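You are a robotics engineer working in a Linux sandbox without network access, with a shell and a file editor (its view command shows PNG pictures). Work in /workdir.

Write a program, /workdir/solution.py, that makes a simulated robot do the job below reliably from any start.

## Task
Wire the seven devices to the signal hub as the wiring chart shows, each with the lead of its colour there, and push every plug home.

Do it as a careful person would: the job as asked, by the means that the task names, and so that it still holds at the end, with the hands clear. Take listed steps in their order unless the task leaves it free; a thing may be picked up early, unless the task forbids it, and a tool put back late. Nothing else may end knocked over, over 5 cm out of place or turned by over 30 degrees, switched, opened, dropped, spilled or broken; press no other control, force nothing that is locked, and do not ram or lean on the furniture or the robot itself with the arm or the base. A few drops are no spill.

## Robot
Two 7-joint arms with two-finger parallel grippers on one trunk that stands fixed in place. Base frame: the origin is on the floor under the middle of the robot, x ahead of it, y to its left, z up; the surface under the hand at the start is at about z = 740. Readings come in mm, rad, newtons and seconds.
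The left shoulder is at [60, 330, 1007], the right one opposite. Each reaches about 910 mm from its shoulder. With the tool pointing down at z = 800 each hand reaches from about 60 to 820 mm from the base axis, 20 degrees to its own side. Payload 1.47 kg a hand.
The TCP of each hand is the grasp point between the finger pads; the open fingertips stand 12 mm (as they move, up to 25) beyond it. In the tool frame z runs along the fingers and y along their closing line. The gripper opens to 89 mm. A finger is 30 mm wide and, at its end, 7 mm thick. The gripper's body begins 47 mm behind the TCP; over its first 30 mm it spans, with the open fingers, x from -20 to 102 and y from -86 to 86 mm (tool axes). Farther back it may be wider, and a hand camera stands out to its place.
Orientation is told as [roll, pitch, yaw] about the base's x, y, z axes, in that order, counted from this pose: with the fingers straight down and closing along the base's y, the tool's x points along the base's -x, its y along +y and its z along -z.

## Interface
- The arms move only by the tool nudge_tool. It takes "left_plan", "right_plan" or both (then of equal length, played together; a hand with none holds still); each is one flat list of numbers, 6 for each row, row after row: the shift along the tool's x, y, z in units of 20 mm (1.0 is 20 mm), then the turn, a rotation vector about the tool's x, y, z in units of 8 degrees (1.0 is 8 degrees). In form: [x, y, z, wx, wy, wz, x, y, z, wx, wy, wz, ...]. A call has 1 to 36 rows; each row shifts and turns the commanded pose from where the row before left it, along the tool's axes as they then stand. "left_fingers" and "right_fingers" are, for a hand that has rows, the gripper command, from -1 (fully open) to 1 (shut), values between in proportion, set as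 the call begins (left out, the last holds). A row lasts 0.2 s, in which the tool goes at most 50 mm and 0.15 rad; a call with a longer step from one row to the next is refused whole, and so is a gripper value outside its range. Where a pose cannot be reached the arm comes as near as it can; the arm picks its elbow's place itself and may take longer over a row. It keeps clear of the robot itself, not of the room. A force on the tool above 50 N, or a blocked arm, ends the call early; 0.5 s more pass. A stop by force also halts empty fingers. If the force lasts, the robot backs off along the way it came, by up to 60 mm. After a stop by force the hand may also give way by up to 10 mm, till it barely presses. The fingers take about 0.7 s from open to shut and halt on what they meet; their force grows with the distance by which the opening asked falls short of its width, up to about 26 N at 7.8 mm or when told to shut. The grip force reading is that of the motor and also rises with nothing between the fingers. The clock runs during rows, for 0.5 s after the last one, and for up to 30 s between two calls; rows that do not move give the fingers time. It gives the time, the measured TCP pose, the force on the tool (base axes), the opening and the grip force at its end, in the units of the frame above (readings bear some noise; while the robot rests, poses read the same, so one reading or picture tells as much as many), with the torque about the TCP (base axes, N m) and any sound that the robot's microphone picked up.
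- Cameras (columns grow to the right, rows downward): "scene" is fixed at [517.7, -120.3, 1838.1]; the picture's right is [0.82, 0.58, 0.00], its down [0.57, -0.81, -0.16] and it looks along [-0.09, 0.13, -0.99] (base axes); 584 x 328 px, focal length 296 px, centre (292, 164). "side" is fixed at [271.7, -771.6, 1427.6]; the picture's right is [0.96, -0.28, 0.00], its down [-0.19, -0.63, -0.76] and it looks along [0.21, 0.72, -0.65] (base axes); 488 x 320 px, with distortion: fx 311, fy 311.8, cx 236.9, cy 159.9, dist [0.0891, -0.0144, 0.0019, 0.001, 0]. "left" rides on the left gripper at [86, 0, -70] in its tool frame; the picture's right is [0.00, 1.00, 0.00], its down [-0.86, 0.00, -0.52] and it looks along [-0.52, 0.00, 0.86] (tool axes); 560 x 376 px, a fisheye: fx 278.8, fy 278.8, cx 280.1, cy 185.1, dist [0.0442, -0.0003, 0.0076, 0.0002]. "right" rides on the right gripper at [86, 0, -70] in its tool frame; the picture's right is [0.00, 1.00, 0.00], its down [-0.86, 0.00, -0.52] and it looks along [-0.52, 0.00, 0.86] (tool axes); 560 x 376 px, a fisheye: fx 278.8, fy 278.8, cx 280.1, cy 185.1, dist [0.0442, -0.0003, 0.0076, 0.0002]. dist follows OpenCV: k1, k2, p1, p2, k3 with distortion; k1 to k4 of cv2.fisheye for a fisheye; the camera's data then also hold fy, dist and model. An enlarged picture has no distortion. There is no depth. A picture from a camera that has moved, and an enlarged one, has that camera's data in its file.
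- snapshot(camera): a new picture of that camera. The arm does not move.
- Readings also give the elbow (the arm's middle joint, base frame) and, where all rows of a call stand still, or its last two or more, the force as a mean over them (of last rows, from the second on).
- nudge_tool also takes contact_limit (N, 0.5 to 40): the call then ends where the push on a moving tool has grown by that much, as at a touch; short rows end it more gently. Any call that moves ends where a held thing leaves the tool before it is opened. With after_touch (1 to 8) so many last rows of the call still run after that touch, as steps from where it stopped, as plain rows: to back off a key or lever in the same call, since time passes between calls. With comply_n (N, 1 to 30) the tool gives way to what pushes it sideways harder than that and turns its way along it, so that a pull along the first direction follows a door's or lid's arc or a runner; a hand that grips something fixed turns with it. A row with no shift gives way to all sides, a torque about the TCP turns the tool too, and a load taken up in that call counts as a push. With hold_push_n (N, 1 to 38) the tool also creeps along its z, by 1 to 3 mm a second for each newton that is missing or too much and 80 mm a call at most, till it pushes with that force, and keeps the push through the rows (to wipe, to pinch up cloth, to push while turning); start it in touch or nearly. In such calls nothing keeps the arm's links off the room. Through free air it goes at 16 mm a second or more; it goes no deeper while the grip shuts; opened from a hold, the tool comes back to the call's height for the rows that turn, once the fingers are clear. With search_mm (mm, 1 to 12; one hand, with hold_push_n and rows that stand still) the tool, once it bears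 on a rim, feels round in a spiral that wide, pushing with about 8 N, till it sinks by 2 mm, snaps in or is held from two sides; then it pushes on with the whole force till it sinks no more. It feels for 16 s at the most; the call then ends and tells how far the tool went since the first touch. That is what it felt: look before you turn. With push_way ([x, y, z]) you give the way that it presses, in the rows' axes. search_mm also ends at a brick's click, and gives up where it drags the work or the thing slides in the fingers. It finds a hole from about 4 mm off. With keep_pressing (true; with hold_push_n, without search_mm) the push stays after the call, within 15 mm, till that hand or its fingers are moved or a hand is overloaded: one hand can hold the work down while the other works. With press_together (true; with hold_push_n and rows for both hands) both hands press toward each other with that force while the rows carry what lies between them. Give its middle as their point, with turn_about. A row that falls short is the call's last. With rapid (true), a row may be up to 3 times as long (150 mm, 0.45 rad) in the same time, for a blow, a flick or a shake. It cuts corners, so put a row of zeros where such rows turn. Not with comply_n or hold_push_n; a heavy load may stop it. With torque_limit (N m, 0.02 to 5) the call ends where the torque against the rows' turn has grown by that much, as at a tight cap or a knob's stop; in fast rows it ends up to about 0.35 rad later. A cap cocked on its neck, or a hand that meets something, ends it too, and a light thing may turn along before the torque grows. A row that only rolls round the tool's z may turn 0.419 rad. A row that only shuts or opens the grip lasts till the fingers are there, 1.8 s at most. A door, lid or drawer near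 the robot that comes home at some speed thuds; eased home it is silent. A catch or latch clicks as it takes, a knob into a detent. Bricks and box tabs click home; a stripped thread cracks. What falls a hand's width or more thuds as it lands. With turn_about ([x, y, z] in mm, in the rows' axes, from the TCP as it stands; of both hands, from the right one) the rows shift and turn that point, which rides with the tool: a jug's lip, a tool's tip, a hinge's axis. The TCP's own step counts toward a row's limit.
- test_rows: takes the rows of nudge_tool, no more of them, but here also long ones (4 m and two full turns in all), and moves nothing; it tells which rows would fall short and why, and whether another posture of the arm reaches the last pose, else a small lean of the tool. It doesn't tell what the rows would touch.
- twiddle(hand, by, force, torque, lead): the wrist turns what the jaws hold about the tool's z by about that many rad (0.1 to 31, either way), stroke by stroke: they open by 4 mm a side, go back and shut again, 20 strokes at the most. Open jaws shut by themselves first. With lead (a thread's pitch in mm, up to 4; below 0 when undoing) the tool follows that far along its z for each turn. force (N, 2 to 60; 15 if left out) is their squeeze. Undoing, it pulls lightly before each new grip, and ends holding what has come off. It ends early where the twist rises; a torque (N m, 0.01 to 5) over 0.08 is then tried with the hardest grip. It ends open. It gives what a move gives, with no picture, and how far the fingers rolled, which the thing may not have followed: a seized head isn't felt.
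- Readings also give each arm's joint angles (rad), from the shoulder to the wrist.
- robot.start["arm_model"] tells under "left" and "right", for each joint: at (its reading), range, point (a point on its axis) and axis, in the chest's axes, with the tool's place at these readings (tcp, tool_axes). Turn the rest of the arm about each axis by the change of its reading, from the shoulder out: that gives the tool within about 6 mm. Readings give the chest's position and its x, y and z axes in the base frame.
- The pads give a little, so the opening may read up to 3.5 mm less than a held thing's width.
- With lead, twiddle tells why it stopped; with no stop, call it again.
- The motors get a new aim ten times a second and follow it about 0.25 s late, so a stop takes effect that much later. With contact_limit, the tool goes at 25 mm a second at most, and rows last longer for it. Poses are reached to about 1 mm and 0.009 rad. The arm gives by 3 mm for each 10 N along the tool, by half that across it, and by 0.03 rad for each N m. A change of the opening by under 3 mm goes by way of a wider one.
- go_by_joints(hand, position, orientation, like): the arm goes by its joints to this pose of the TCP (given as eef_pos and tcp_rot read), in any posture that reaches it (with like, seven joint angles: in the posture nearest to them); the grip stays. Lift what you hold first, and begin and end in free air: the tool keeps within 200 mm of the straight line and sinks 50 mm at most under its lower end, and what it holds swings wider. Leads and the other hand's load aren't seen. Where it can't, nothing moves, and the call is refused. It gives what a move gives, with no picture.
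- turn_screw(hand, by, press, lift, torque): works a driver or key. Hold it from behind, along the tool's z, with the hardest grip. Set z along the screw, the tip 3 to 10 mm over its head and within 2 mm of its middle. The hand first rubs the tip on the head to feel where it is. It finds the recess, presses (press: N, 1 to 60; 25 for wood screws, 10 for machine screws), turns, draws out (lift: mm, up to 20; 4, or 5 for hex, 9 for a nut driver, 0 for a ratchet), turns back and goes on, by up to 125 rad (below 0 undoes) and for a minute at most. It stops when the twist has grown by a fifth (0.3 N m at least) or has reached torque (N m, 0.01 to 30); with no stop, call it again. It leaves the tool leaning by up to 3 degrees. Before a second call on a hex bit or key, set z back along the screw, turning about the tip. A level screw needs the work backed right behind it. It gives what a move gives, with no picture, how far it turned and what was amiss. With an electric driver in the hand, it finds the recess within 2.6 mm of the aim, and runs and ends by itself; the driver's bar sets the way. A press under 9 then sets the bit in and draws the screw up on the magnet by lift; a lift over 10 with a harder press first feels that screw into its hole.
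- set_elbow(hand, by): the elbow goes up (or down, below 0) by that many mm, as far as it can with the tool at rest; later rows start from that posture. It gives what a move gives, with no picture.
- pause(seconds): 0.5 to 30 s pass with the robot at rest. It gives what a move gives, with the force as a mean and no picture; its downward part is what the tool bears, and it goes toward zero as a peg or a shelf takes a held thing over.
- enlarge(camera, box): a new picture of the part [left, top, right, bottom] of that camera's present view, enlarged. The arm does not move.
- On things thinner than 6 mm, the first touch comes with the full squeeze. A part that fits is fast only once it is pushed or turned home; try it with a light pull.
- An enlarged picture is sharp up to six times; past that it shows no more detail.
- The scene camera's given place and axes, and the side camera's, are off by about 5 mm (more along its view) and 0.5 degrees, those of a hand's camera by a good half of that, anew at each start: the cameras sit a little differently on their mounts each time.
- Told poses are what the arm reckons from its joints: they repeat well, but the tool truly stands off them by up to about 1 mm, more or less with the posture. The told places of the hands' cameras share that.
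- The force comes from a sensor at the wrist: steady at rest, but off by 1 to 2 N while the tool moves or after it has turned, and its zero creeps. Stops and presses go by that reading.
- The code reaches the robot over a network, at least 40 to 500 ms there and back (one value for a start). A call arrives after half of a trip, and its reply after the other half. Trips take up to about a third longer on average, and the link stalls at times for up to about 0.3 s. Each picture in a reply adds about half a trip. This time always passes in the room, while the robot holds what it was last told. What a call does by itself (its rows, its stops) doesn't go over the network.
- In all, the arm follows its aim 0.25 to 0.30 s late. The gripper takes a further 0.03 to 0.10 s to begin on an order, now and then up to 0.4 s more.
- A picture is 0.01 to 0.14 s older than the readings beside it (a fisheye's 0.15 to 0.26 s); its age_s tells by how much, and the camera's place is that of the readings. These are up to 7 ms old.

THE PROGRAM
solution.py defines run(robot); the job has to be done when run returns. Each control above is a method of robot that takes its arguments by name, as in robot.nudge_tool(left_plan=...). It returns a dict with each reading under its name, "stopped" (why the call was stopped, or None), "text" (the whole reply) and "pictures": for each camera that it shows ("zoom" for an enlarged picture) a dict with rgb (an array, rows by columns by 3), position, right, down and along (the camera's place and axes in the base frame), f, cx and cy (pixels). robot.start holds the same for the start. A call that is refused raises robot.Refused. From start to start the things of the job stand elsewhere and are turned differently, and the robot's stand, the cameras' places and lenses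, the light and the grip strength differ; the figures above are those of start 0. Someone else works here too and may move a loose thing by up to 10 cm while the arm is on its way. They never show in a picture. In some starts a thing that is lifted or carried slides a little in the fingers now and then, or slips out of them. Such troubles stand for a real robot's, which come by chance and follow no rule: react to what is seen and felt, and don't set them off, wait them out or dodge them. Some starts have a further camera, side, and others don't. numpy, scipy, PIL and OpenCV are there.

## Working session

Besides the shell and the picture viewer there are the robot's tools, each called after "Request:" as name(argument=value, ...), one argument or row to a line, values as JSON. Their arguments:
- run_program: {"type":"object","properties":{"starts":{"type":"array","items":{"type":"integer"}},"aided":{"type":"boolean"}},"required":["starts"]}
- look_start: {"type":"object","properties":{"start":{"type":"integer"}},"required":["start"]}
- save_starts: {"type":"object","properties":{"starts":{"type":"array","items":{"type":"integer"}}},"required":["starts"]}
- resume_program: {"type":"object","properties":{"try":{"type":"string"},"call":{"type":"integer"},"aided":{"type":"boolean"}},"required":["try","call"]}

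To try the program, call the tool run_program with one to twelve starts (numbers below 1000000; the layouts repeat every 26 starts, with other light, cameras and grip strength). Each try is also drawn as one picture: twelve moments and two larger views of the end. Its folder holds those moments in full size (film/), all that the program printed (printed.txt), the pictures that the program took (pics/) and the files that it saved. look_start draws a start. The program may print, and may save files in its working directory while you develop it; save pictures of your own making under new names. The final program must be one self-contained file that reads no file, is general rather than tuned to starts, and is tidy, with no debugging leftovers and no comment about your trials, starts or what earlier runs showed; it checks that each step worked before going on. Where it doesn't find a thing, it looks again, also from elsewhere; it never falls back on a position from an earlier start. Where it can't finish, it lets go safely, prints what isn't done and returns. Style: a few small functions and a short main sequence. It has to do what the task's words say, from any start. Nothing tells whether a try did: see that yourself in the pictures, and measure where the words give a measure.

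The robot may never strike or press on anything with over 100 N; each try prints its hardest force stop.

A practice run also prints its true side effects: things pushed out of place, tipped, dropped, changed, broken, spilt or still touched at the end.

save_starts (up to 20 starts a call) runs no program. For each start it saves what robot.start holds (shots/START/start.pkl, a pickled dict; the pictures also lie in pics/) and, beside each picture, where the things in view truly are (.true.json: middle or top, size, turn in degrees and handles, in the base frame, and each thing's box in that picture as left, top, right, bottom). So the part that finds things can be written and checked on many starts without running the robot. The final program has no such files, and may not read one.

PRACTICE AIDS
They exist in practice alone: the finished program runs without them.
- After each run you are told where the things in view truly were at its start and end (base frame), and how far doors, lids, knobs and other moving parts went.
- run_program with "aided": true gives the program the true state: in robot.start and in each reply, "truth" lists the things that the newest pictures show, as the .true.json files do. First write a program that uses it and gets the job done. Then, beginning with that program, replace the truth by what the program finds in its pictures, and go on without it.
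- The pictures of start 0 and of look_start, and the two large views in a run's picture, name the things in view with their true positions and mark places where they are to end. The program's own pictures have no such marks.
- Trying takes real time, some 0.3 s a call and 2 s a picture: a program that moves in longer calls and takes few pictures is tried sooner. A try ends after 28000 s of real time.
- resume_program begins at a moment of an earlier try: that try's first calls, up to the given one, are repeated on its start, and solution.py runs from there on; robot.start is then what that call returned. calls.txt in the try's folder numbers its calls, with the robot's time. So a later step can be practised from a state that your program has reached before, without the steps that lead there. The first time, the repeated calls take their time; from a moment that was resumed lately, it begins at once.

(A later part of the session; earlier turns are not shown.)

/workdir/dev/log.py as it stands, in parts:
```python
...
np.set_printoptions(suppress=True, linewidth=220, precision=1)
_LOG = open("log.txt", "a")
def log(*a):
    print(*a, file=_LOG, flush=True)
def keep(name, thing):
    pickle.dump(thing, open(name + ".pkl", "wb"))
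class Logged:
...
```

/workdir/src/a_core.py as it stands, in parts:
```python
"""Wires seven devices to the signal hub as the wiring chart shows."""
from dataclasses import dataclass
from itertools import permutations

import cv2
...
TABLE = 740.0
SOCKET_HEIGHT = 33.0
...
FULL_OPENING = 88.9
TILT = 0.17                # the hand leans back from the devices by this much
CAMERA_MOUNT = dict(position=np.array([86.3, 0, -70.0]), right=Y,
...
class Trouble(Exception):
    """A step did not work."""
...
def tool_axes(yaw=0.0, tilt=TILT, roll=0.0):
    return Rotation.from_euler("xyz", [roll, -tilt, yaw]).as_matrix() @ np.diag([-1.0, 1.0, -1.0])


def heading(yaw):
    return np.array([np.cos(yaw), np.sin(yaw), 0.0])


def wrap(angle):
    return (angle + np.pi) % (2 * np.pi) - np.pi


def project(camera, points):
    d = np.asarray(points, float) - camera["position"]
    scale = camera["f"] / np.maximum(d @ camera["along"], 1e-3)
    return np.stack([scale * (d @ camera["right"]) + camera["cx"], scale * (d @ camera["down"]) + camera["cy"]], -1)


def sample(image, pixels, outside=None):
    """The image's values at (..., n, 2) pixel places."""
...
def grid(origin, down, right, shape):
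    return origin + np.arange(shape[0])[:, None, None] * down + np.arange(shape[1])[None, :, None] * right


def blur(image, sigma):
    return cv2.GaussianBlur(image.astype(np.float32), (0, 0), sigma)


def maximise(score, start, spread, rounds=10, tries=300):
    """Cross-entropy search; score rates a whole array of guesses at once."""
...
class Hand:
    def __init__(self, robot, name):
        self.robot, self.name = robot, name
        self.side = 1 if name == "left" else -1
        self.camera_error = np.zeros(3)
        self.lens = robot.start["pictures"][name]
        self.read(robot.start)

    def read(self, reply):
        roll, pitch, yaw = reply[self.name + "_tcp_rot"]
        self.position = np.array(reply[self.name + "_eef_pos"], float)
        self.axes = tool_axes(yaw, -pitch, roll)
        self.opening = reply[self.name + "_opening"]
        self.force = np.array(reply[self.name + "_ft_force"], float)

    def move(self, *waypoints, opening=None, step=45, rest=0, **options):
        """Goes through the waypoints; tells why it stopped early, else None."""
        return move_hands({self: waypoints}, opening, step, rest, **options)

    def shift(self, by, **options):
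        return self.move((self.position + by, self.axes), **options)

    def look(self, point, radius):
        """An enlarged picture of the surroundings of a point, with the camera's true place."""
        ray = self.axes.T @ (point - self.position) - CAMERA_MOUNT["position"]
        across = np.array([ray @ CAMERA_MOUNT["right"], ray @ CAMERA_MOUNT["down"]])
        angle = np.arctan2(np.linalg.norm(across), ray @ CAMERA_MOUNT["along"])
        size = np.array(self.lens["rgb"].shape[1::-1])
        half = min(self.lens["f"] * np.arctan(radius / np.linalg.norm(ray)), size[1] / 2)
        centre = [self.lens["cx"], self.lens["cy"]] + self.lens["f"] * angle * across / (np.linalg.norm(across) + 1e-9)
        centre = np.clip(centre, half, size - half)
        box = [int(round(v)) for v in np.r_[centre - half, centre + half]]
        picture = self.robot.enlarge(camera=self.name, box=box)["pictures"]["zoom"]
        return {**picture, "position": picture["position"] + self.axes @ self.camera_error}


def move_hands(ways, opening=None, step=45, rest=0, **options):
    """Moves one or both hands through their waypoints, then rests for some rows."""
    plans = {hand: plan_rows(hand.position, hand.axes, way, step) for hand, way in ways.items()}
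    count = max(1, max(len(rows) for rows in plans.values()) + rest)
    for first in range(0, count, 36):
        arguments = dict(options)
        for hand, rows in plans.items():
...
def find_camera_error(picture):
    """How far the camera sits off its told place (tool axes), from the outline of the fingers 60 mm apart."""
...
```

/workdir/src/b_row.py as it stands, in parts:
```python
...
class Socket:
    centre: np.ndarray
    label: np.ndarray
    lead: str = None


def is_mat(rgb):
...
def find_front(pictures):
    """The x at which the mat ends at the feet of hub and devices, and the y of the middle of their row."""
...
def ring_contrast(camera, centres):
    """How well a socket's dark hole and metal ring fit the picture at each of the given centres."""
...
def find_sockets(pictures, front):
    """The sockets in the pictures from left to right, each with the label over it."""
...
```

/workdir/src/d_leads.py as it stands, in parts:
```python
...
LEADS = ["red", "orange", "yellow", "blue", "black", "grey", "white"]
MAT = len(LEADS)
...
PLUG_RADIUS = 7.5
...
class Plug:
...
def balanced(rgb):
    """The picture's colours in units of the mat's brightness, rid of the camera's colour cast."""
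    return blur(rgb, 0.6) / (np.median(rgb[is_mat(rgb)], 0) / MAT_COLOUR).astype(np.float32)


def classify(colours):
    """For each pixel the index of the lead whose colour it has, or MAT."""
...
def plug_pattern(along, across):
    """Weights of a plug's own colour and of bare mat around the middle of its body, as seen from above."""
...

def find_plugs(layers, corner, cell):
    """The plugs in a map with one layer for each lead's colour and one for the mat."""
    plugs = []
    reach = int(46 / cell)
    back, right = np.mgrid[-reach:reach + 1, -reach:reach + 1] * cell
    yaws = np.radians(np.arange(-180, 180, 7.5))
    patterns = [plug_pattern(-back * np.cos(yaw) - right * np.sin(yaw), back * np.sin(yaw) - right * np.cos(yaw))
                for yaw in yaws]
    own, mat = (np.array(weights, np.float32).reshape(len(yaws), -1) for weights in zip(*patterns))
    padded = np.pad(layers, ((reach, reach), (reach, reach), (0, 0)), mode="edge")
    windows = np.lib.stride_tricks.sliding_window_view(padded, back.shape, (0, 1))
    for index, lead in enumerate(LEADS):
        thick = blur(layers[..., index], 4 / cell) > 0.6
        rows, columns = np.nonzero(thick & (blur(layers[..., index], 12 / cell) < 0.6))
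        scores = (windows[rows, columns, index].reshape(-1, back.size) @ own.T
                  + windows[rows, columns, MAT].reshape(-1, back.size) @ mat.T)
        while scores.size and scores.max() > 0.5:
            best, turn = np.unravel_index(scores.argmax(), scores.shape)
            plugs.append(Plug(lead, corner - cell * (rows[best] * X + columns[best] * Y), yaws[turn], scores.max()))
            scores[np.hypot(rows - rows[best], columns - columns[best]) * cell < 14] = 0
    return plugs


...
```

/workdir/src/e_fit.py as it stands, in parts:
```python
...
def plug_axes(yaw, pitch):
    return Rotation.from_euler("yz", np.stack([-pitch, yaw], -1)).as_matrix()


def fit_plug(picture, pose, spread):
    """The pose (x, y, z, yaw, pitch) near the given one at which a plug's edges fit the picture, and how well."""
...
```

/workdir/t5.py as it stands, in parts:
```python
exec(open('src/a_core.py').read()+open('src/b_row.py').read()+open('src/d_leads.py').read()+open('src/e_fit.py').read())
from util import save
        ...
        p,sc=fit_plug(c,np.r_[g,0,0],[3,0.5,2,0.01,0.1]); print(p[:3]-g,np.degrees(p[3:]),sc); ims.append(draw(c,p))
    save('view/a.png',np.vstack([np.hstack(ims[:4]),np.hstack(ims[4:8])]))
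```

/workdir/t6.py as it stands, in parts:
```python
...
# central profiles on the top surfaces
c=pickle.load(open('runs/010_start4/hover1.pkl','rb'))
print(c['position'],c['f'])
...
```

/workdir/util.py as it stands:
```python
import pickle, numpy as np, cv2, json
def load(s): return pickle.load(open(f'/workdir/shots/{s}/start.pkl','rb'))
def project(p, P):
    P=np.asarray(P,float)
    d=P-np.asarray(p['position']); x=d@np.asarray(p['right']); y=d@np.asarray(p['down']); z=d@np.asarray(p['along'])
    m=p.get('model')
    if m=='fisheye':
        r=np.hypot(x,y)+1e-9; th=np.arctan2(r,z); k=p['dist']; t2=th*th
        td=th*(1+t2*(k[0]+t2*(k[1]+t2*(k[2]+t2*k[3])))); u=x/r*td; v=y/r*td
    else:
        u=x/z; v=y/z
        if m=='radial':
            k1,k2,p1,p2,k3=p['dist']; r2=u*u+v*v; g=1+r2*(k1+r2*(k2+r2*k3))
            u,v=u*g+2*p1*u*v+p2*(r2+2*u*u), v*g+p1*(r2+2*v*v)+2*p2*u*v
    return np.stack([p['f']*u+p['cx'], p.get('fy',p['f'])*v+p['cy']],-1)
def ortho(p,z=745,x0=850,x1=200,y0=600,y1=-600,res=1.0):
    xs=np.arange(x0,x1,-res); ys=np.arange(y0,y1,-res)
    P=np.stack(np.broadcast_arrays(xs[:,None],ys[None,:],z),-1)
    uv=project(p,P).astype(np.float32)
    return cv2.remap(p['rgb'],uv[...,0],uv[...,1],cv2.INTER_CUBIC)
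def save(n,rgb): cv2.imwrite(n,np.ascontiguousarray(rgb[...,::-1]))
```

```bash
cd /workdir; python3 - <<'E'
s=open('src/a_core.py').read()
s=s.replace('''        self.force = np.array(reply[self.name + "_ft_force"], float)

    def move(self, *waypoints, opening=None, step=45, rest=0, **options):
        """Goes through the waypoints; tells why it stopped early, else None."""
        return move_hands({self: waypoints}, opening, step, rest, **options)

    def shift(self, by, **options):
        return self.move((self.position + by, self.axes), **options)
''','''        self.force = np.array(reply[self.name + "_ft_force"], float)
        self.heard += [sound for sound in ("snap", "pop") if re.search(r"heard:.*\\b" + sound, reply["text"])]

    def reaches(self, position, axes):
        wrist = position - FLANGE * axes[:, 2] - SHOULDER * [1, self.side, 1]
        along = wrist @ axes[:, 2]
        return np.hypot(along, np.linalg.norm(wrist - along * axes[:, 2]) - 76) < ARM_LENGTH

    def nearest_yaw(self, position, yaw):
        """The yaw nearest to the given one that the wrist can take there."""
        inward = np.arctan2(SHOULDER[1] - self.side * position[1], position[0] - SHOULDER[0]) + 0.66
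        return self.side * np.clip(wrap(self.side * yaw - 1) + 1, -inward, 2.6)

    def move(self, *waypoints, **options):
        """Goes through the waypoints; tells why it stopped early, else None."""
        return move_hands({self: waypoints}, **options)

    def shift(self, by, **options):
        return self.move((self.position + by, self.axes), **options)

    def travel(self, *waypoints, **options):
        """A move through free air that has to arrive."""
        self.check_arrival(waypoints[-1], self.move(*waypoints, **options))

    def check_arrival(self, pose, stopped):
        turn = Rotation.from_matrix(self.axes.T @ pose[1]).magnitude()
        if stopped or np.linalg.norm(self.position - pose[0]) > 10 or turn > 0.1:
            raise Trouble(f"the {self.name} hand did not arrive ({stopped or 'out of reach'})")
''')
s=s.replace('''        self.camera_error = np.zeros(3)
''','''        self.camera_error = np.zeros(3)
        self.heard = []
''')
s=s.replace('from dataclasses import dataclass\nfrom itertools import permutations\n','import re\nfrom dataclasses import dataclass\n')
s=s.replace('''TILT = 0.17 ''','''SHOULDER = np.array([60.0, 330.0, 1007.0])
FLANGE, ARM_LENGTH = 247.0, 625.0
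TILT = 0.17 ''')
open('src/a_core.py','w').write(s)

s=open('src/b_row.py').read()
s=s.replace('''    lead: str = None
''','''    lead: str = None
    seated: bool = False
''')
s+='''

def calibrate_cameras(hands, front):
    poses = {hand: [(np.array([front - 230, 250 * hand.side, 850]), tool_axes(0, 0))] for hand in hands}
    move_hands(poses, opening=60, rest=2)
    for hand in hands:
        picture = hand.robot.enlarge(camera=hand.name, box=[160, 136, 400, 376])["pictures"]["zoom"]
        hand.camera_error, _ = find_camera_error(picture)


def survey_row(hands):
    """The sockets from left to right."""
    move_hands({hand: [(np.array([420, 210 * hand.side, 1000]), tool_axes(0, 0.26))] for hand in hands}, opening=0, rest=1)
    front, middle = find_front([hand.look(np.array([650, hand.position[1], TABLE]), 1000) for hand in hands])
    calibrate_cameras(hands, front)
    pictures = []
    for places in ((290, -95), (95, -290)):
        move_hands({hand: [(np.array([front - 120, middle + y, 871]), tool_axes(0, 0.78))]
                    for hand, y in zip(hands, places)}, opening=0, rest=2)
        pictures += [hand.look(np.array([front, hand.position[1], 780]), 170) for hand in hands]
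    x, _, z = np.mean([picture["position"] for picture in pictures], 0)
    height = np.median([socket.centre[2] for socket in find_sockets(pictures, front)])
    return find_sockets(pictures, x + (front - x) * (z - TABLE - SOCKET_HEIGHT) / (z - height))
'''
open('src/b_row.py','w').write(s)

s=open('src/d_leads.py').read()
s=s[:s.index('def find_plugs')]+'''def plug_candidates(chart):
    """Places in a colour map that look like a plug."""
    reach = int(46 / chart.cell)
    back, right = np.mgrid[-reach:reach + 1, -reach:reach + 1] * chart.cell
    yaws = np.radians(np.arange(-180, 180, 7.5))
    patterns = [plug_pattern(-back * np.cos(yaw) - right * np.sin(yaw), back * np.sin(yaw) - right * np.cos(yaw))
                for yaw in yaws]
    own, mat = (np.array(weights, np.float32).reshape(len(yaws), -1) for weights in zip(*patterns))
    padded = np.pad(chart.layers, ((reach, reach), (reach, reach), (0, 0)), mode="edge")
    windows = np.lib.stride_tricks.sliding_window_view(padded, back.shape, (0, 1))
    on_mat, plugs = chart.on_mat(), []
    for index, lead in enumerate(LEADS):
        rows, columns = np.nonzero((blur(chart.layers[..., index], 4 / chart.cell) > 0.6) & on_mat)
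        scores = (windows[rows, columns, index].reshape(-1, back.size) @ own.T
                  + windows[rows, columns, MAT].reshape(-1, back.size) @ mat.T)
        plugs += [Plug(lead, chart.points[rows[k], columns[k]], yaws[scores[k].argmax()], scores[k].max())
                  for k in np.flatnonzero(scores.max(1, initial=0) > 0.95)]
    return plugs


def distinct(candidates):
    """The best candidates that do not overlap, two of a colour at most."""
    plugs = []
    for plug in sorted(candidates, key=lambda plug: -plug.score):
        offsets = [(plug.centre - other.centre) @ plug_axes(other.yaw, 0.0) for other in plugs]
        if (all(abs(along) > 32 or abs(across) > 11 for along, across, _ in offsets)
                and sum(other.lead == plug.lead for other in plugs) < 2):
            plugs.append(plug)
    return plugs


class ColourMap:
    """The mat from above, as some pictures show it: one layer for each lead's colour and one for the mat."""

    def __init__(self, pictures, corner, size, cell=1.5):
        self.corner, self.cell = np.array([*corner, TABLE + PLUG_RADIUS]), cell
        self.points = grid(self.corner, -cell * X, -cell * Y, [int(side / cell) for side in size])
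        self.layers = np.zeros(self.points.shape[:2] + (MAT + 1,), np.float32)
        nearest = np.full(self.points.shape[:2], np.inf)
        for picture in pictures:
            labels = classify(balanced(picture["rgb"]))
            pixels = project(picture, self.points)
            layers = np.stack([sample((labels == k).astype(np.float32), pixels, 0) for k in range(MAT + 1)], -1)
            distance = np.where(layers.sum(-1) > 0.99, np.linalg.norm(self.points - picture["position"], axis=-1), np.inf)
            self.layers[distance < nearest] = layers[distance < nearest]
            nearest = np.minimum(nearest, distance)

    def at(self, image, points):
        return sample(image, (self.corner - points)[..., 1::-1] / self.cell, 0)

    def on_mat(self):
        outline = cv2.findNonZero((blur(self.layers[..., MAT], 2) > 0.9).astype(np.uint8))
        inside = np.zeros(self.points.shape[:2], np.uint8)
        return (inside if outline is None else cv2.fillConvexPoly(inside, cv2.convexHull(outline), 1)) > 0

    def shares(self, centre, yaw, along, across):
        """How much of each layer lies in two strips beside an axis."""
        a, s = np.meshgrid(np.linspace(*along, 20), np.r_[np.linspace(*across, 8), -np.linspace(*across, 8)])
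        points = centre + a[..., None] * heading(yaw) + s[..., None] * heading(yaw + np.pi / 2)
        return np.array([self.at(np.ascontiguousarray(layer), points).mean() for layer in np.moveaxis(self.layers, -1, 0)])
'''
open('src/d_leads.py','w').write(s)
s=open('src/e_fit.py').read()
s=s.replace('np.stack([-pitch, yaw], -1)','np.stack([-np.asarray(pitch), yaw], -1)')
open('src/e_fit.py','w').write(s)
E
cat > src/f_work.py <<'E'


# ---------------------------------------------------------------- picking, laying and plugging

PLUG_TIP = 31.0                                # from the middle of the body
PLUG_IN_HAND = np.array([-1.3, 0.0, 22.4])     # that middle in the tool frame
GRIP_OPENING = 26.0
HANG_HEIGHT, HANG_TILT = 1320.0, 1.0


def holding_pose(centre, yaw=0.0):
    axes = tool_axes(yaw)
    return centre - axes @ PLUG_IN_HAND, axes


def seated_pose(socket):
    return holding_pose(socket.centre - (PLUG_TIP - 10) * X)


class Bench:
    def __init__(self, hands, sockets):
        self.hands, self.sockets = hands, sockets
        self.front = sockets[0].centre[0]
        self.middle = np.mean([sockets[0].centre[1], sockets[-1].centre[1]])
        self.map, self.plugs, self.failures = None, [], []

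    def ends(self, lead, seated):
        return [socket for socket in self.sockets if socket.lead == lead and socket.seated == seated]

    def look_at_mat(self):
        move_hands({hand: [(np.array([self.front - 200, self.middle + 235 * hand.side, 1070]), tool_axes(0, 0))]
                    for hand in self.hands}, opening=GRIP_OPENING, rest=1)
        views = [[hand.look(np.array([self.front - 185, hand.position[1] + y, TABLE]), 190) for y in (-140, 140)]
                 for hand in self.hands]
        area = (self.front - 12, self.middle + 600), (360, 1200)
        self.plugs = distinct([plug for pictures in views for plug in plug_candidates(ColourMap(pictures, *area))])
        self.map = ColourMap(sum(views, []), *area)

    def approach(self, hand, pose):
        """Brings one hand to a pose while the other makes way."""
        other = self.hands[hand is self.hands[0]]
        parked = np.array([400, 450 * other.side, 1100]), tool_axes(0, 0)
        hand.check_arrival(pose, move_hands({hand: [pose], other: [parked]}, rest=2))

    def grip_cost(self, hand, plug):
        """How awkward a plug is to pick up for this hand."""
        yaw = hand.nearest_yaw(plug.centre, plug.yaw)
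        room = self.front - plug.centre[0]
        under_seated = any(socket.seated and room < 70 and abs(socket.centre[1] - plug.centre[1]) < 35
                           for socket in self.sockets)
        if (abs(wrap(yaw - plug.yaw)) > 0.2 or room < 20 + 70 * abs(np.sin(yaw)) + 130 * (abs(yaw) > 1.5)
                or under_seated or not hand.reaches(*holding_pose(plug.centre, yaw))):
            return np.inf
        covered = 1 - self.map.shares(plug.centre, plug.yaw, (-9, 9), (0, 5))[LEADS.index(plug.lead)]
        crowded = 1 - self.map.shares(plug.centre, plug.yaw, (-17, 13), (12, 24))[MAT]
        failed = sum(np.linalg.norm(place - plug.centre) < 12 for place in self.failures)
        return 5 * covered + 3 * crowded + 0.2 * abs(yaw) + 1.2 * failed

    def pick(self, hand, plug):
        self.failures.append(plug.centre)
        position, axes = holding_pose(plug.centre, hand.nearest_yaw(plug.centre, plug.yaw))
        self.approach(hand, (position + 75 * Z - 15 * heading(plug.yaw), axes))
        picture = hand.look(plug.centre, 65)
        close = ColourMap([picture], plug.centre[:2] + 66, (132, 132))
        seen = [other for other in distinct(plug_candidates(close))
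                if other.lead == plug.lead and np.linalg.norm(other.centre - plug.centre) < 22]
        if not seen:
            raise Trouble(f"the {plug.lead} plug is no longer there")
        pose, fit = fit_plug(picture, np.r_[seen[0].centre, seen[0].yaw, 0], [4, 4, 0.7, 0.12, 0.05])
        centre, yaw = np.r_[pose[:2], TABLE + PLUG_RADIUS], hand.nearest_yaw(pose[:3], pose[3])
        log("hover", plug, seen[0], pose, np.degrees(pose[3:]), round(fit, 2)); keep(f"hover{hand.robot.n}", (picture, pose, plug.lead))
        position, axes = holding_pose(centre, yaw)
        hand.travel((position + 26 * Z, axes), rest=1)
        hand.move((position, axes), step=3, contact_limit=4)
        if hand.position[2] > position[2] + 9:
            raise Trouble(f"the fingers find no room beside the {plug.lead} plug")
        hand.move(opening=0, rest=2)
        if hand.opening > 16.5:
            hand.move(opening=GRIP_OPENING, rest=2)
            hand.shift(max(position[2] + 5 - hand.position[2], 1) * Z)
            hand.move(opening=0, rest=2)
        check_grip(hand)
        self.failures.pop()

    def clear_spot(self, wish, allowed):
        """The place nearest to the wish where a plug has room."""
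        room = cv2.boxFilter(self.map.layers[..., MAT], -1, (int(60 / self.map.cell), int(90 / self.map.cell)))
        spots = grid(np.array([self.front - 130, self.middle + 450, TABLE + PLUG_RADIUS]), -15 * X, -10 * Y, (8, 91))
        cost = np.linalg.norm(spots - wish, axis=-1) / 800 - self.map.at(room, spots)
        for spot in spots.reshape(-1, 3)[np.argsort(cost.ravel())]:
            if allowed(spot):
                return spot
        raise Trouble("there is no free place within reach")

    def lift_clear(self, hand):
        """Lifts what the hand holds till the lead hangs free of all others."""
        x, y, _ = hand.position
        hand.travel((hand.position + 40 * Z, hand.axes),
                    (np.array([min(x, self.front - 170), y, 1000]), tool_axes(0, 0.4)),
                    (np.array([min(x, self.front - 200), y, HANG_HEIGHT]), tool_axes(0, HANG_TILT)), step=22)

    def lay_free_end(self, hand, spot, toward):
        """Lowers a hanging lead so that its free plug comes to lie at the spot, pointing at the row."""
        hand.travel(hanging_pose(spot), step=14, rest=3)
        aside = 30 * np.sign(toward[1] - spot[1]) * Y
        hand.travel((np.r_[spot[:2], 1270] + 50 * X, tool_axes(0, HANG_TILT)),
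                    (np.r_[spot[:2], 1170] - 10 * X, tool_axes(0, 0.8)),
                    (np.r_[spot[:2], 1000] - 40 * X + aside, tool_axes(0, 0.4)), step=20)

    def put_down(self, hand, spot):
        position, axes = holding_pose(spot)
        hand.travel((position + 100 * Z, axes), (position + 22 * Z, axes), step=25)
        hand.move((position + Z, axes), step=3, contact_limit=3)
        release(hand)

    def plug_in(self, hand, socket):
        position, axes = seated_pose(socket)
        hand.travel((position - 70 * X + 100 * Z, axes), step=25)
        for attempt in range(3):
            hand.travel((position - 40 * X - 3 * Z, axes), step=25, rest=2)
            check_grip(hand)
            position, axes = aim(hand, socket)
            hand.travel((position - 15 * X, axes), step=10, rest=2)
            hand.heard.clear()
            hand.move((position + 14 * X, axes), step=2.2, contact_limit=16)
            log("PUSH", socket.lead, attempt, hand.position - position, hand.heard)
            if "snap" in hand.heard:
                socket.seated = True
                return release(hand)
            hand.shift(-15 * X, step=5)
        raise Trouble(f"the {socket.lead} plug does not go in")

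    def wire_one_end(self):
        self.look_at_mat()
        half_wired = [lead for lead in LEADS if self.ends(lead, True) and self.ends(lead, False)]
        leads = half_wired or [lead for lead in LEADS if self.ends(lead, False)]
        choices = []
        for plug in self.plugs:
            for hand in self.hands if plug.lead in leads else ():
                sockets = [socket for socket in self.ends(plug.lead, False) if hand.reaches(*seated_pose(socket))]
                cost = self.grip_cost(hand, plug)
                if cost < 2:
                    choices.append((cost + 0.7 * self.burden(plug.lead) + 1.5 * (not sockets)
                                    - hand.side * plug.centre[1] / 2000, hand, plug, sockets))
        log("PLUGS", [(p.lead[:3], p.centre[:2].round().tolist(), round(np.degrees(p.yaw)), round(float(p.score), 2)) for p in self.plugs])
        log("CHOICES", [(round(float(c[0]), 2), c[1].name, c[2].lead, round(c[2].centre[1])) for c in choices]); keep(f"map{hand.robot.n}", (self.map.layers.argmax(-1).astype(np.uint8), self.map.corner, self.plugs))
        if not choices:
            raise Fatal("no plug can be picked up")
        _, hand, plug, sockets = min(choices, key=lambda choice: choice[0])
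        socket = min(sockets, key=lambda socket: abs(socket.centre[1] - self.middle), default=None)
        last = [end for end in self.ends(plug.lead, False) if end is not socket]
        self.pick(hand, plug)
        if half_wired:
            hand.travel((np.r_[min(hand.position[0], self.front - 110), hand.position[1], 900], hand.axes), step=25)
        else:
            self.lift_clear(hand)
            spot = self.clear_spot(np.array([self.front - 180, last[0].centre[1], TABLE]), lambda spot: (
                hand.reaches(*hanging_pose(spot)) and (not socket or 60 < abs(spot[1] - socket.centre[1]) < 220)))
            log("LAND", plug.lead, spot)
            self.lay_free_end(hand, spot, socket.centre if socket else hand.side * 1000 * Y)
        if socket:
            self.plug_in(hand, socket)
        else:
            self.put_down(hand, self.clear_spot(np.array([self.front - 130, hand.position[1] + 40 * hand.side, TABLE]), lambda spot: (
                all(h.reaches(*holding_pose(spot)) for h in self.hands) and abs(spot[1] - hand.position[1]) > 30)))

    def burden(self, lead):
        """How many other loose plugs would lie under this lead once it is wired."""
        low, high = sorted(socket.centre[1] for socket in self.sockets if socket.lead == lead)
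        return sum(low - 25 < plug.centre[1] < high + 25 for plug in self.plugs if plug.lead != lead)


class Fatal(Exception):
    pass


def hanging_pose(spot):
    return np.array([spot[0] + 60, spot[1], HANG_HEIGHT]), tool_axes(0, HANG_TILT)


def check_grip(hand):
    if not 13 < hand.opening < 18.5:
        raise Trouble(f"the {hand.name} hand does not hold a plug")


def release(hand):
    hand.move(opening=GRIP_OPENING, rest=2)
    hand.shift(90 * Z - 15 * X, step=25)


def aim(hand, socket):
    """The hand's pose with the held plug home, from one picture of both plug and socket."""
    held = hand.position + hand.axes @ PLUG_IN_HAND
    picture = hand.look(held + 20 * X, 45)
    pose, fit = fit_plug(picture, np.r_[held, 0, 0], [3, 0.6, 2.5, 0.015, 0.12])
    (y, z), ring = maximise(lambda guesses: ring_contrast(picture, np.c_[np.full(len(guesses), socket.centre[0]), guesses]),
                            socket.centre[1:], [2.5, 2.5])
    log("aim", pose[:3] - held, np.degrees(pose[3:]), round(fit, 2), "ring", np.array([y, z]) - socket.centre[1:], round(ring, 2)); keep(f"aim{hand.robot.n}", (picture, pose, held, socket.centre, socket.lead))
    level = plug_axes(0.0, pose[4]).T
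    tip = pose[:3] + plug_axes(pose[3], pose[4]) @ (PLUG_TIP * X)
    return np.array([socket.centre[0] + 10, y, z]) + level @ (hand.position - tip), level @ hand.axes
E
cat > dev/main1.py <<'E'

WIRING = {"orange": (0, 4), "yellow": (1, 3), "blue": (2, 6), "black": (10, 5), "red": (11, 7), "white": (12, 9), "grey": (13, 8)}
def run(robot):
    robot = Logged(robot)
    hands = Hand(robot, "left"), Hand(robot, "right")
    sockets = survey_row(hands)
    log("SOCKETS", np.array([s.centre for s in sockets]).T, [h.camera_error for h in hands])
    for lead, ks in WIRING.items():
        for k in ks: sockets[k].lead = lead
    bench = Bench(hands, sockets)
    for step in range(24):
        if all(s.seated for s in sockets): break
        log("STEP", step, "call", robot.n); keep(f"state{robot.n}", ([(s.centre, s.lead, s.seated) for s in sockets], [h.camera_error for h in hands]))
        try:
            bench.wire_one_end()
        except Trouble as t:
            log("TROUBLE", t); print(step, t)
            for h in hands:
                if h.position[2] < 900: release(h)
        except Fatal as t:
            log("FATAL", t); print(step, t); break
    bench.look_at_mat()
    print("seated", sum(s.seated for s in sockets))
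E
cat > build.sh <<'E'
#!/bin/bash
cd /workdir; cat src/a_core.py src/b_row.py src/d_leads.py src/e_fit.py src/f_work.py dev/log.py ${1:-dev/main1.py} > solution.py; python3 -c "exec(open('solution.py').read().replace('open(\"log.txt\", \"a\")','None'))"
E
chmod +x build.sh; ./build.sh; cat > t7.py <<'E'
exec(open('solution.py').read().replace('open("log.txt", "a")','None'))
v=pickle.load(open('runs/009_start4/over.pkl','rb'))
t=time.time()
area=(620,570),(360,1200)
P=distinct([p for c in v for p in plug_candidates(ColourMap([c],*area))]); print(time.time()-t)
m=ColourMap(v,*area)
for p in P: print(p.lead,p.centre,np.degrees(p.yaw).round(),round(p.score,2),m.shares(p.centre,p.yaw,(-9,9),(0,5))[LEADS.index(p.lead)].round(2),m.shares(p.centre,p.yaw,(-17,13),(12,24))[MAT].round(2))
c=pickle.load(open('runs/010_start4/hover1.pkl','rb')); t=time.time()
print(distinct(plug_candidates(ColourMap([c],np.array([548,322])+66,(132,132)))),time.time()-t)
E
python3 t7.py
```

```text
0.530714750289917
blue [ 488.  -192.   747.5] 7.0 1.6 1.0 1.0
blue [ 494.  -244.5  747.5] 7.0 1.59 1.0 1.0
orange [534.5 180.  747.5] -15.0 1.57 1.0 0.98
orange [549.5 231.  747.5] -15.0 1.56 1.0 0.99
yellow [522.5  36.  747.5] -15.0 1.54 1.0 0.96
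red [ 551.  -318.   747.5] 0.0 1.49 1.0 1.0
black [539.   82.5 747.5] -22.0 1.48 1.0 1.0
red [ 552.5 -370.5  747.5] 0.0 1.47 1.0 1.0
black [555.5 133.5 747.5] -22.0 1.46 1.0 1.0
yellow [509.  -15.  747.5] -15.0 1.45 0.99 0.74
white [554.  378.  747.5] 0.0 1.36 0.99 1.0
grey [579.5 -84.  747.5] -7.0 1.33 0.88 0.86
white [549.5 325.5 747.5] 0.0 1.31 0.98 1.0
grey [ 573.5 -141.   747.5] 0.0 1.28 1.0 0.99
[Plug(lead='white', centre=array([552.5, 323.5, 747.5]), yaw=np.float64(0.0), score=np.float32(1.5477084)), Plug(lead='white', centre=array([557. , 376. , 747.5]), yaw=np.float64(0.0), score=np.float32(1.4293368)), Plug(lead='black', centre=array([614. , 355. , 747.5]), yaw=np.float64(-3.0106929596902186), score=np.float32(1.0984677)), Plug(lead='black', centre=array([611. , 284.5, 747.5]), yaw=np.float64(3.0106929596902186), score=np.float32(1.0568422))] 0.04997110366821289
```

Request:
run_program(
  starts=[4,2],
)

```text
start 4: the program crashed; ended at 18 s after 17 calls; force stops 0; side effects: none; picture: runs/012_start4/film.png
truly, at the start (base frame, mm): white lead middle [417.0, 356.0, 743.0]; white plug middle [555.0, 376.0, 747.0], turned -93.0 degrees; white plug middle [553.0, 322.0, 747.0], turned -93.0 degrees; orange lead middle [412.0, 241.0, 743.0]; orange plug middle [551.0, 228.0, 747.0], turned -107.0 degrees; orange plug middle [536.0, 176.0, 747.0], turned -107.0 degrees; black lead middle [421.0, 149.0, 743.0]; black plug middle [559.0, 130.0, 747.0], turned -109.0 degrees; black plug middle [542.0, 79.0, 747.0], turned -109.0 degrees; yellow lead middle [385.0, 38.0, 743.0]; yellow plug middle [524.0, 31.0, 747.0], turned -104.0 degrees; yellow plug middle [512.0, -21.0, 747.0], turned -104.0 degrees; grey lead middle [442.0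, -106.0, 743.0]; grey plug middle [581.0, -89.0, 747.0], turned -94.0 degrees; grey plug middle [577.0, -142.0, 747.0], turned -94.0 degrees; blue lead middle [358.0, -235.0, 743.0]
truly, at the end (base frame, mm): white lead middle [417.0, 356.0, 743.0]; white plug middle [555.0, 376.0, 747.0], turned -93.0 degrees; white plug middle [553.0, 322.0, 747.0], turned -93.0 degrees; orange lead middle [412.0, 241.0, 743.0]; orange plug middle [551.0, 228.0, 747.0], turned -107.0 degrees; orange plug middle [536.0, 176.0, 747.0], turned -107.0 degrees; black lead middle [421.0, 149.0, 743.0]; black plug middle [559.0, 130.0, 747.0], turned -109.0 degrees; black plug middle [542.0, 79.0, 747.0], turned -109.0 degrees; yellow lead middle [385.0, 38.0, 743.0]; yellow plug middle [524.0, 31.0, 747.0], turned -104.0 degrees; yellow plug middle [512.0, -21.0, 747.0], turned -104.0 degrees; grey lead middle [442.0, -106.0, 743.0]; grey plug middle [581.0, -89.0, 747.0], turned -94.0 degrees; grey plug middle [577.0, -142.0, 747.0], turned -94.0 degrees; blue lead middle [358.0, -235.0, 743.0]
Traceback (most recent call last):
  File "solution.py", line 663, in run
    bench.wire_one_end()
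    ~~~~~~~~~~~~~~~~~~^^
  File "solution.py", line 565, in wire_one_end
    log("CHOICES", [(round(float(c[0]), 2), c[1].name, c[2].lead, round(c[2].centre[1])) for c in choices]); keep(f"map{hand.robot.n}", (self.map.layers.argmax(-1).astype(np.uint8), self.map.corner, self.plugs))
                                                                                                             ~~~~^^^^^^^^^^^^^^^^^^^^^^^^^^^^^^^^^^^^^^^^^^^^^^^^^^^^^^^^^^^^^^^^^^^^^^^^^^^^^^^^^^^^^^^^^^^^^^^^^^
  File "solution.py", line 630, in keep
    pickle.dump(thing, open(name + ".pkl", "wb"))
    ~~~~~~~~~~~^^^^^^^^^^^^^^^^^^^^^^^^^^^^^^^^^^
_pickle.PicklingError: Can't pickle <class '<run_path>.Plug'>: import of module '<run_path>' failed

start 2: the program crashed; ended at 14 s after 17 calls; force stops 0; side effects: none; picture: runs/012_start2/film.png
truly, at the start (base frame, mm): white lead middle [540.0, 362.0, 745.0]; white plug middle [652.0, 445.0, 747.0], turned -68.0 degrees; white plug middle [676.0, 397.0, 747.0], turned -66.0 degrees; orange lead middle [528.0, 347.0, 744.0]; orange plug middle [666.0, 324.0, 748.0], turned -109.0 degrees; orange plug middle [647.0, 274.0, 747.0], turned -108.0 degrees; black lead middle [534.0, 188.0, 743.0]; black plug middle [667.0, 232.0, 747.0], turned -83.0 degrees; black plug middle [673.0, 178.0, 747.0], turned -83.0 degrees; yellow lead middle [529.0, 86.0, 743.0]; yellow plug middle [669.0, 83.0, 747.0], turned -102.0 degrees; yellow plug middle [657.0, 30.0, 747.0], turned -102.0 degrees; grey lead middle [502.0, -59.0, 744.0]; grey plug middle [638.0, -27.0, 747.0], turned -82.0 degrees; grey plug middle [639.0, -81.0, 747.0], turned -95.0 degrees; blue lead middle [462.0, -114.0, 744.0]
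truly, at the end (base frame, mm): white lead middle [540.0, 362.0, 745.0]; white plug middle [652.0, 445.0, 747.0], turned -68.0 degrees; white plug middle [676.0, 397.0, 747.0], turned -66.0 degrees; orange lead middle [528.0, 347.0, 744.0]; orange plug middle [666.0, 324.0, 748.0], turned -109.0 degrees; orange plug middle [647.0, 274.0, 747.0], turned -108.0 degrees; black lead middle [534.0, 188.0, 743.0]; black plug middle [667.0, 232.0, 747.0], turned -83.0 degrees; black plug middle [673.0, 178.0, 747.0], turned -83.0 degrees; yellow lead middle [529.0, 86.0, 743.0]; yellow plug middle [669.0, 83.0, 747.0], turned -102.0 degrees; yellow plug middle [657.0, 30.0, 747.0], turned -102.0 degrees; grey lead middle [502.0, -59.0, 744.0]; grey plug middle [638.0, -27.0, 747.0], turned -82.0 degrees; grey plug middle [639.0, -81.0, 747.0], turned -95.0 degrees; blue lead middle [462.0, -114.0, 744.0]
Traceback (most recent call last):
  File "solution.py", line 663, in run
    bench.wire_one_end()
    ~~~~~~~~~~~~~~~~~~^^
  File "solution.py", line 565, in wire_one_end
    log("CHOICES", [(round(float(c[0]), 2), c[1].name, c[2].lead, round(c[2].centre[1])) for c in choices]); keep(f"map{hand.robot.n}", (self.map.layers.argmax(-1).astype(np.uint8), self.map.corner, self.plugs))
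                                                                                                             ~~~~^^^^^^^^^^^^^^^^^^^^^^^^^^^^^^^^^^^^^^^^^^^^^^^^^^^^^^^^^^^^^^^^^^^^^^^^^^^^^^^^^^^^^^^^^^^^^^^^^^
  File "solution.py", line 630, in keep
    pickle.dump(thing, open(name + ".pkl", "wb"))
    ~~~~~~~~~~~^^^^^^^^^^^^^^^^^^^^^^^^^^^^^^^^^^
_pickle.PicklingError: Can't pickle <class '<run_path>.Plug'>: import of module '<run_path>' failed
```

```bash
cd /workdir; sed -i 's/self.map.corner, self.plugs))/self.map.corner, [vars(p) for p in self.plugs]))/' src/f_work.py; python3 - <<'E'
s=open('dev/main1.py').read()
s=s.replace('''        except Fatal as t:''','''        except KeyboardInterrupt: raise
        except Fatal as t:''')
s=s.replace('''    bench.look_at_mat()
    print''','''        except Exception:
            log(traceback.format_exc()); print(traceback.format_exc()[-400:]); break
    bench.look_at_mat()
    print''')
open('dev/main1.py','w').write(s)
E
./build.sh; grep -E "SOCK|PLUGS|CHOI" -A2 runs/012_start2/log.txt | cut -c1-600
```

```text
SOCKETS [[ 732.   732.   732.   732.   732.   732.   732.   732.   732.   732.   732.   732.   732.   732. ]
 [ 427.9  357.4  287.9  219.4  183.5  145.   107.    68.5   30.5   -9.4  -76.9 -146.4 -217.  -286.5]
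 [ 774.   773.5  773.   773.   773.5  773.   773.   773.   772.5  775.   774.   774.   775.   775.5]] [array([-3.6, -2.1,  0.5]), array([-0.7,  1.6,  4.2])]
--
PLUGS [('blu', [600.0, -133.0], -15, 1.58), ('yel', [653.0, 33.0], -15, 1.56), ('yel', [665.0, 84.0], -15, 1.56), ('bla', [663.0, 233.0], 7, 1.56), ('blu', [581.0, -184.0], -22, 1.55), ('bla', [671.0, 180.0], 7, 1.55), ('red', [665.0, -268.0], -15, 1.48), ('red', [677.0, -214.0], -7, 1.48), ('ora', [642.0, 275.0], -22, 1.47), ('gre', [639.0, -28.0], 7, 1.35), ('gre', [641.0, -82.0], -7, 1.33), ('whi', [651.0, 447.0], 22, 1.32), ('whi', [675.0, 398.0], 22, 1.32)]
CHOICES [(2.92, 'left', 'blue', -133), (4.29, 'right', 'blue', -133), (1.65, 'left', 'yellow', 33), (3.18, 'right', 'yellow', 33), (1.53, 'left', 'yellow', 84), (2.71, 'left', 'black', 233), (3.17, 'left', 'blue', -184), (4.49, 'right', 'blue', -184), (2.74, 'left', 'black', 180), (3.42, 'right', 'red', -268), (3.42, 'right', 'red', -214), (2.77, 'left', 'orange', 275), (3.56, 'left', 'grey', -28), (3.53, 'right', 'grey', -28), (3.59, 'left', 'grey', -82), (3.51, 'right', 'grey', -82), (3.4, 'left', 'white', 447), (3.5, 'left', 'white', 398)]
```

Request:
run_program(
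  starts=[4,2],
)

```text
start 4: the program ran to its end; ended at 97 s after 65 calls; force stops 0; side effects: none; picture: runs/013_start4/film.png
truly, at the start (base frame, mm): white lead middle [417.0, 356.0, 743.0]; white plug middle [555.0, 376.0, 747.0], turned -93.0 degrees; white plug middle [553.0, 322.0, 747.0], turned -93.0 degrees; orange lead middle [412.0, 241.0, 743.0]; orange plug middle [551.0, 228.0, 747.0], turned -107.0 degrees; orange plug middle [536.0, 176.0, 747.0], turned -107.0 degrees; black lead middle [421.0, 149.0, 743.0]; black plug middle [559.0, 130.0, 747.0], turned -109.0 degrees; black plug middle [542.0, 79.0, 747.0], turned -109.0 degrees; yellow lead middle [385.0, 38.0, 743.0]; yellow plug middle [524.0, 31.0, 747.0], turned -104.0 degrees; yellow plug middle [512.0, -21.0, 747.0], turned -104.0 degrees; grey lead middle [442.0, -106.0, 743.0]; grey plug middle [581.0, -89.0, 747.0], turned -94.0 degrees; grey plug middle [577.0, -142.0, 747.0], turned -94.0 degrees; blue lead middle [358.0, -235.0, 743.0]
truly, at the end (base frame, mm): white lead middle [417.0, 356.0, 743.0]; white plug middle [555.0, 376.0, 747.0], turned -93.0 degrees; white plug middle [553.0, 323.0, 747.0], turned -94.0 degrees; orange lead middle [490.0, 204.0, 758.0]; orange plug middle [614.0, 81.0, 774.0], turned -90.0 degrees; orange plug middle [604.0, 340.0, 750.0], turned 114.0 degrees; black lead middle [421.0, 149.0, 743.0]; black plug middle [559.0, 130.0, 747.0], turned -109.0 degrees; black plug middle [542.0, 79.0, 747.0], turned -109.0 degrees; yellow lead middle [385.0, 38.0, 743.0]; yellow plug middle [524.0, 31.0, 747.0], turned -104.0 degrees; yellow plug middle [512.0, -21.0, 747.0], turned -104.0 degrees; grey lead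 middle [442.0, -106.0, 743.0]; grey plug middle [581.0, -89.0, 747.0], turned -94.0 degrees; grey plug middle [577.0, -142.0, 747.0], turned -94.0 degrees; blue lead middle [358.0, -235.0, 743.0]
1 the left hand does not hold a plug
2 no plug can be picked up
seated 1

start 2: the program ran to its end; ended at 453 s after 295 calls; force stops 0; side effects: none; picture: runs/013_start2/film.png
truly, at the start (base frame, mm): white lead middle [540.0, 362.0, 745.0]; white plug middle [652.0, 445.0, 747.0], turned -68.0 degrees; white plug middle [676.0, 397.0, 747.0], turned -66.0 degrees; orange lead middle [528.0, 347.0, 744.0]; orange plug middle [666.0, 324.0, 748.0], turned -109.0 degrees; orange plug middle [647.0, 274.0, 747.0], turned -108.0 degrees; black lead middle [534.0, 188.0, 743.0]; black plug middle [667.0, 232.0, 747.0], turned -83.0 degrees; black plug middle [673.0, 178.0, 747.0], turned -83.0 degrees; yellow lead middle [529.0, 86.0, 743.0]; yellow plug middle [669.0, 83.0, 747.0], turned -102.0 degrees; yellow plug middle [657.0, 30.0, 747.0], turned -102.0 degrees; grey lead middle [502.0, -59.0, 744.0]; grey plug middle [638.0, -27.0, 747.0], turned -82.0 degrees; grey plug middle [639.0, -81.0, 747.0], turned -95.0 degrees; blue lead middle [462.0, -114.0, 744.0]
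truly, at the end (base frame, mm): white lead middle [588.0, -98.0, 758.0]; white plug middle [714.0, -9.0, 773.0], turned -90.0 degrees; white plug middle [714.0, -217.0, 774.0], turned -90.0 degrees; orange lead middle [531.0, 383.0, 743.0]; orange plug middle [654.0, 369.0, 747.0], turned -132.0 degrees; orange plug middle [646.0, 273.0, 747.0], turned -116.0 degrees; black lead middle [589.0, 25.0, 757.0]; black plug middle [714.0, -77.0, 774.0], turned 90.0 degrees; black plug middle [714.0, 143.0, 774.0], turned -90.0 degrees; yellow lead middle [582.0, 283.0, 753.0]; yellow plug middle [714.0, 357.0, 774.0], turned -90.0 degrees; yellow plug middle [714.0, 219.0, 774.0], turned -90.0 degrees; grey lead middle [519.0, -92.0, 744.0]; grey plug middle [624.0, -7.0, 747.0], turned 144.0 degrees; grey plug middle [646.0, -56.0, 747.0], turned 98.0 degrees; blue lead middle [590.0, 198.0, 767.0]
0 the yellow plug is no longer there
11 the fingers find no room beside the grey plug
12 the left hand did not arrive (out of reach)
13 the fingers find no room beside the grey plug
14 the left hand did not arrive (out of reach)
15 the grey plug is no longer there
16 the fingers find no room beside the orange plug
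17 no plug can be picked up
seated 10
```

```bash
cd /workdir; cat > maps.py <<'E'
import sys,glob,pickle,numpy as np,cv2,re
from util import save
pal=np.array([(255,0,0),(255,130,0),(255,255,0),(0,80,255),(0,0,0),(150,150,150),(255,255,255),(30,110,90)],np.uint8)
d=sys.argv[1]; fs=sorted(glob.glob(f'runs/{d}/map*.pkl'),key=lambda f:int(re.findall(r'\d+',f)[-1]))
idx=[int(a) for a in sys.argv[2:]] or range(len(fs))
ims=[]
for i in idx:
    lab,corner,P=pickle.load(open(fs[i],'rb')); im=pal[lab].copy()
    for p in P:
        a=((corner-p['centre'])[1::-1]/1.5); b=a-np.array([np.sin(p['yaw']),np.cos(p['yaw'])])*25
        cv2.line(im,tuple(a.astype(int).tolist()),tuple(b.astype(int).tolist()),(255,0,255),2)
    im=im[:,40:760].copy(); cv2.putText(im,str(i),(5,22),0,0.8,(255,0,255),2)
    ims.append(cv2.copyMakeBorder(im,2,2,2,2,0))
cols=2 if len(ims)<=8 else 3
while len(ims)%cols: ims.append(ims[0]*0)
o=np.vstack([np.hstack(ims[i:i+cols]) for i in range(0,len(ims),cols)])
k=min(1,1560/o.shape[1]); save('view/a.png',cv2.resize(o,None,fx=k,fy=k,interpolation=cv2.INTER_AREA))
E
cat > lg.sh <<'E'
#!/bin/bash
grep -E "^(STEP|hover|aim|PUSH|LAND|TROUBLE|FATAL|NOTE)|heard: (pop|thud)|left the|File|Error" runs/$1/log.txt | sed -E 's/Plug\(lead=.([a-z]*).*score=[^)]*\)\) Plug.*score=[^)]*\)\)/\1/; s/  +/ /g; s/\[ /[/g' | cut -c1-${2:-150} | tr '\n' '|' | sed 's/|STEP/\nSTEP/g'; echo
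E
chmod +x lg.sh; python3 maps.py 013_start2; ./lg.sh 013_start2; ./lg.sh 013_start4
```

```text
STEP 0 call 12|TROUBLE the yellow plug is no longer there
STEP 1 call 21|hover yellow [651.9 32.1 747.7 -0.2 -0. ] [-12.5 -0.1] 0.85|LAND yellow [513.3 431.4 747.5]|aim [1.2 1.1 -1.9] [0. -0.7] 0.82 ring [0.9 -1.2] 1.97|PUSH yellow 0 [-2.4 -0.3 1.9] ['snap']
STEP 2 call 41|hover yellow [525.9 426.8 747.6 0.6 -0. ] [33.6 -0.5] 0.76|aim [1.6 1.1 -2.4] [-0.3 0.6] 0.84 ring [-0.4 -0.8] 1.44|PUSH yellow 0 [-0.3 0. -0.1] ['snap']
STEP 3 call 59|hover black [668.3 178.8 747.5 0.1 -0. ] [6.9 -0.2] 0.78|LAND black [528.3 -8.6 747.5]|aim [2.5 1. -1.8] [-0.2 0.4] 0.85 ring [-0.8 -2. ] 1.9|PUSH black 0 [-0.5 -0.1 0.4] ['snap']
STEP 4 call 79|hover black [491.5 -53.5 747.5 -0.8 -0. ] [-43.2 -0.4] 0.79|aim [3.1 0.3 -2.1] [-0.4 -2.1] 0.66 ring [0.2 -1.4] 1.51|PUSH black 0 [0.7 -0.4 0. ] ['snap']
STEP 5 call 97|hover blue [595.5 -130.6 747.7 -0.2 -0. ] [-14.2 -0.2] 0.75|LAND blue [558.3 271.4 747.5]|aim [1.5 1.2 -1.2] [-0.3 0.1] 0.84 ring [-0.8 -1.9] 1.76|PUSH blue 0 [-1.4 -0.1 1.1] ['snap']
STEP 6 call 117|hover blue [622.2 305.7 747.9 0.6 -0. ] [35.9 -2.6] 0.69|aim [-1. 1.3 -4.2] [0.3 -0.1] 0.83 ring [0.3 -1.1] 1.96|PUSH blue 0 [-12.8 -0.9 -0.6] []|aim [-0.7 1.1 -4.4] [0.1 0.4] 0.84 ring [0.2 -1.2] 1.97|PUSH blue 1 [-12.4 0.2 -0.8] []|aim [-0.3 1.2 -4.6] [0.1 0.1] 0.83 ring [0.2 -1.2] 1.97|PUSH blue 2 [-2.3 -0.1 0.9] ['snap']
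STEP 7 call 145|hover red [672.2 -214. 747.7 -0.2 -0. ] [-11.1 -0.5] 0.83|LAND red [543.3 71.4 747.5]|aim [2. 0.5 -1.8] [-0.2 0.5] 0.87 ring [0.1 -0. ] 1.59|PUSH red 0 [0.6 0. -0.4] ['snap']
STEP 8 call 165|hover red [579.4 46.3 747.9 0.1 -0. ] [3.3 -0.5] 0.79|aim [1.2 0.9 -2.2] [-0.1 -0.3] 0.85 ring [-0.2 -1.5] 1.92|PUSH red 0 [-1.9 -0.2 1.2] ['snap']
STEP 9 call 183|hover white [647.4 444.9 747.9 0.4 -0. ] [22.2 -2.4] 0.7|LAND white [498.3 -118.6 747.5]|aim [0. 1. -1.3] [0.1 -0.9] 0.77 ring [0.8 -2.7] 1.97|PUSH white 0 [-12.3 -0.5 -1.8] []|aim [0.1 0.9 -1.2] [0.1 -0.1] 0.77 ring [0.8 -2.4] 1.97|PUSH white 1 [-2.6 -0. 1.2] ['snap']
STEP 10 call 209|hover white [571. -112.5 747.7 -0.1 -0. ] [-8.5 -0.4] 0.78|aim [1.7 0.4 -1.9] [-0.2 0.1] 0.65 ring [-0.4 -1.6] 1.95|PUSH white 0 [0.6 0. -0.3] ['snap']
STEP 11 call 227|hover grey [624.5 -11.4 747.3 0.9 -0. ] [52.1 -0.5] 0.61|TROUBLE the fingers find no room beside the grey plug
STEP 12 call 238|TROUBLE the left hand did not arrive (out of reach)
STEP 13 call 246|hover grey [624.2 -10.8 747.3 0.9 -0. ] [53.1 -0.3] 0.61|TROUBLE the fingers find no room beside the grey plug
STEP 14 call 257|TROUBLE the left hand did not arrive (out of reach)
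STEP 15 call 265|TROUBLE the grey plug is no longer there
STEP 16 call 274|hover orange [642.1 277.7 747.8 -0.4 -0. ] [-24.8 -0.4] 0.76|TROUBLE the fingers find no room beside the orange plug
STEP 17 call 285|FATAL no plug can be picked up|
STEP 0 call 12|hover orange [546.4 229.4 747.7 -0.3 -0. ] [-16.5 -0.6] 0.79|LAND orange [473.3 290.2 747.5]|aim [1.2 -0.3 -2.1] [0.5 -0.2] 0.85 ring [-0.7 -2. ] 1.97|PUSH orange 0 [-1.6 -0.2 1. ] ['snap']
STEP 1 call 32|hover orange [518.6 296.8 747.7 0.6 -0. ] [32.8 -1.8] 0.56|aim [-4.3 0. -1.5] [0.4 -3.4] 0.74 ring [-0.7 -1.6] 1.92|PUSH orange 0 [-14.2 1.1 -5.1] []|TROUBLE the left hand does not hold a plug
STEP 2 call 55|FATAL no plug can be picked up|
```

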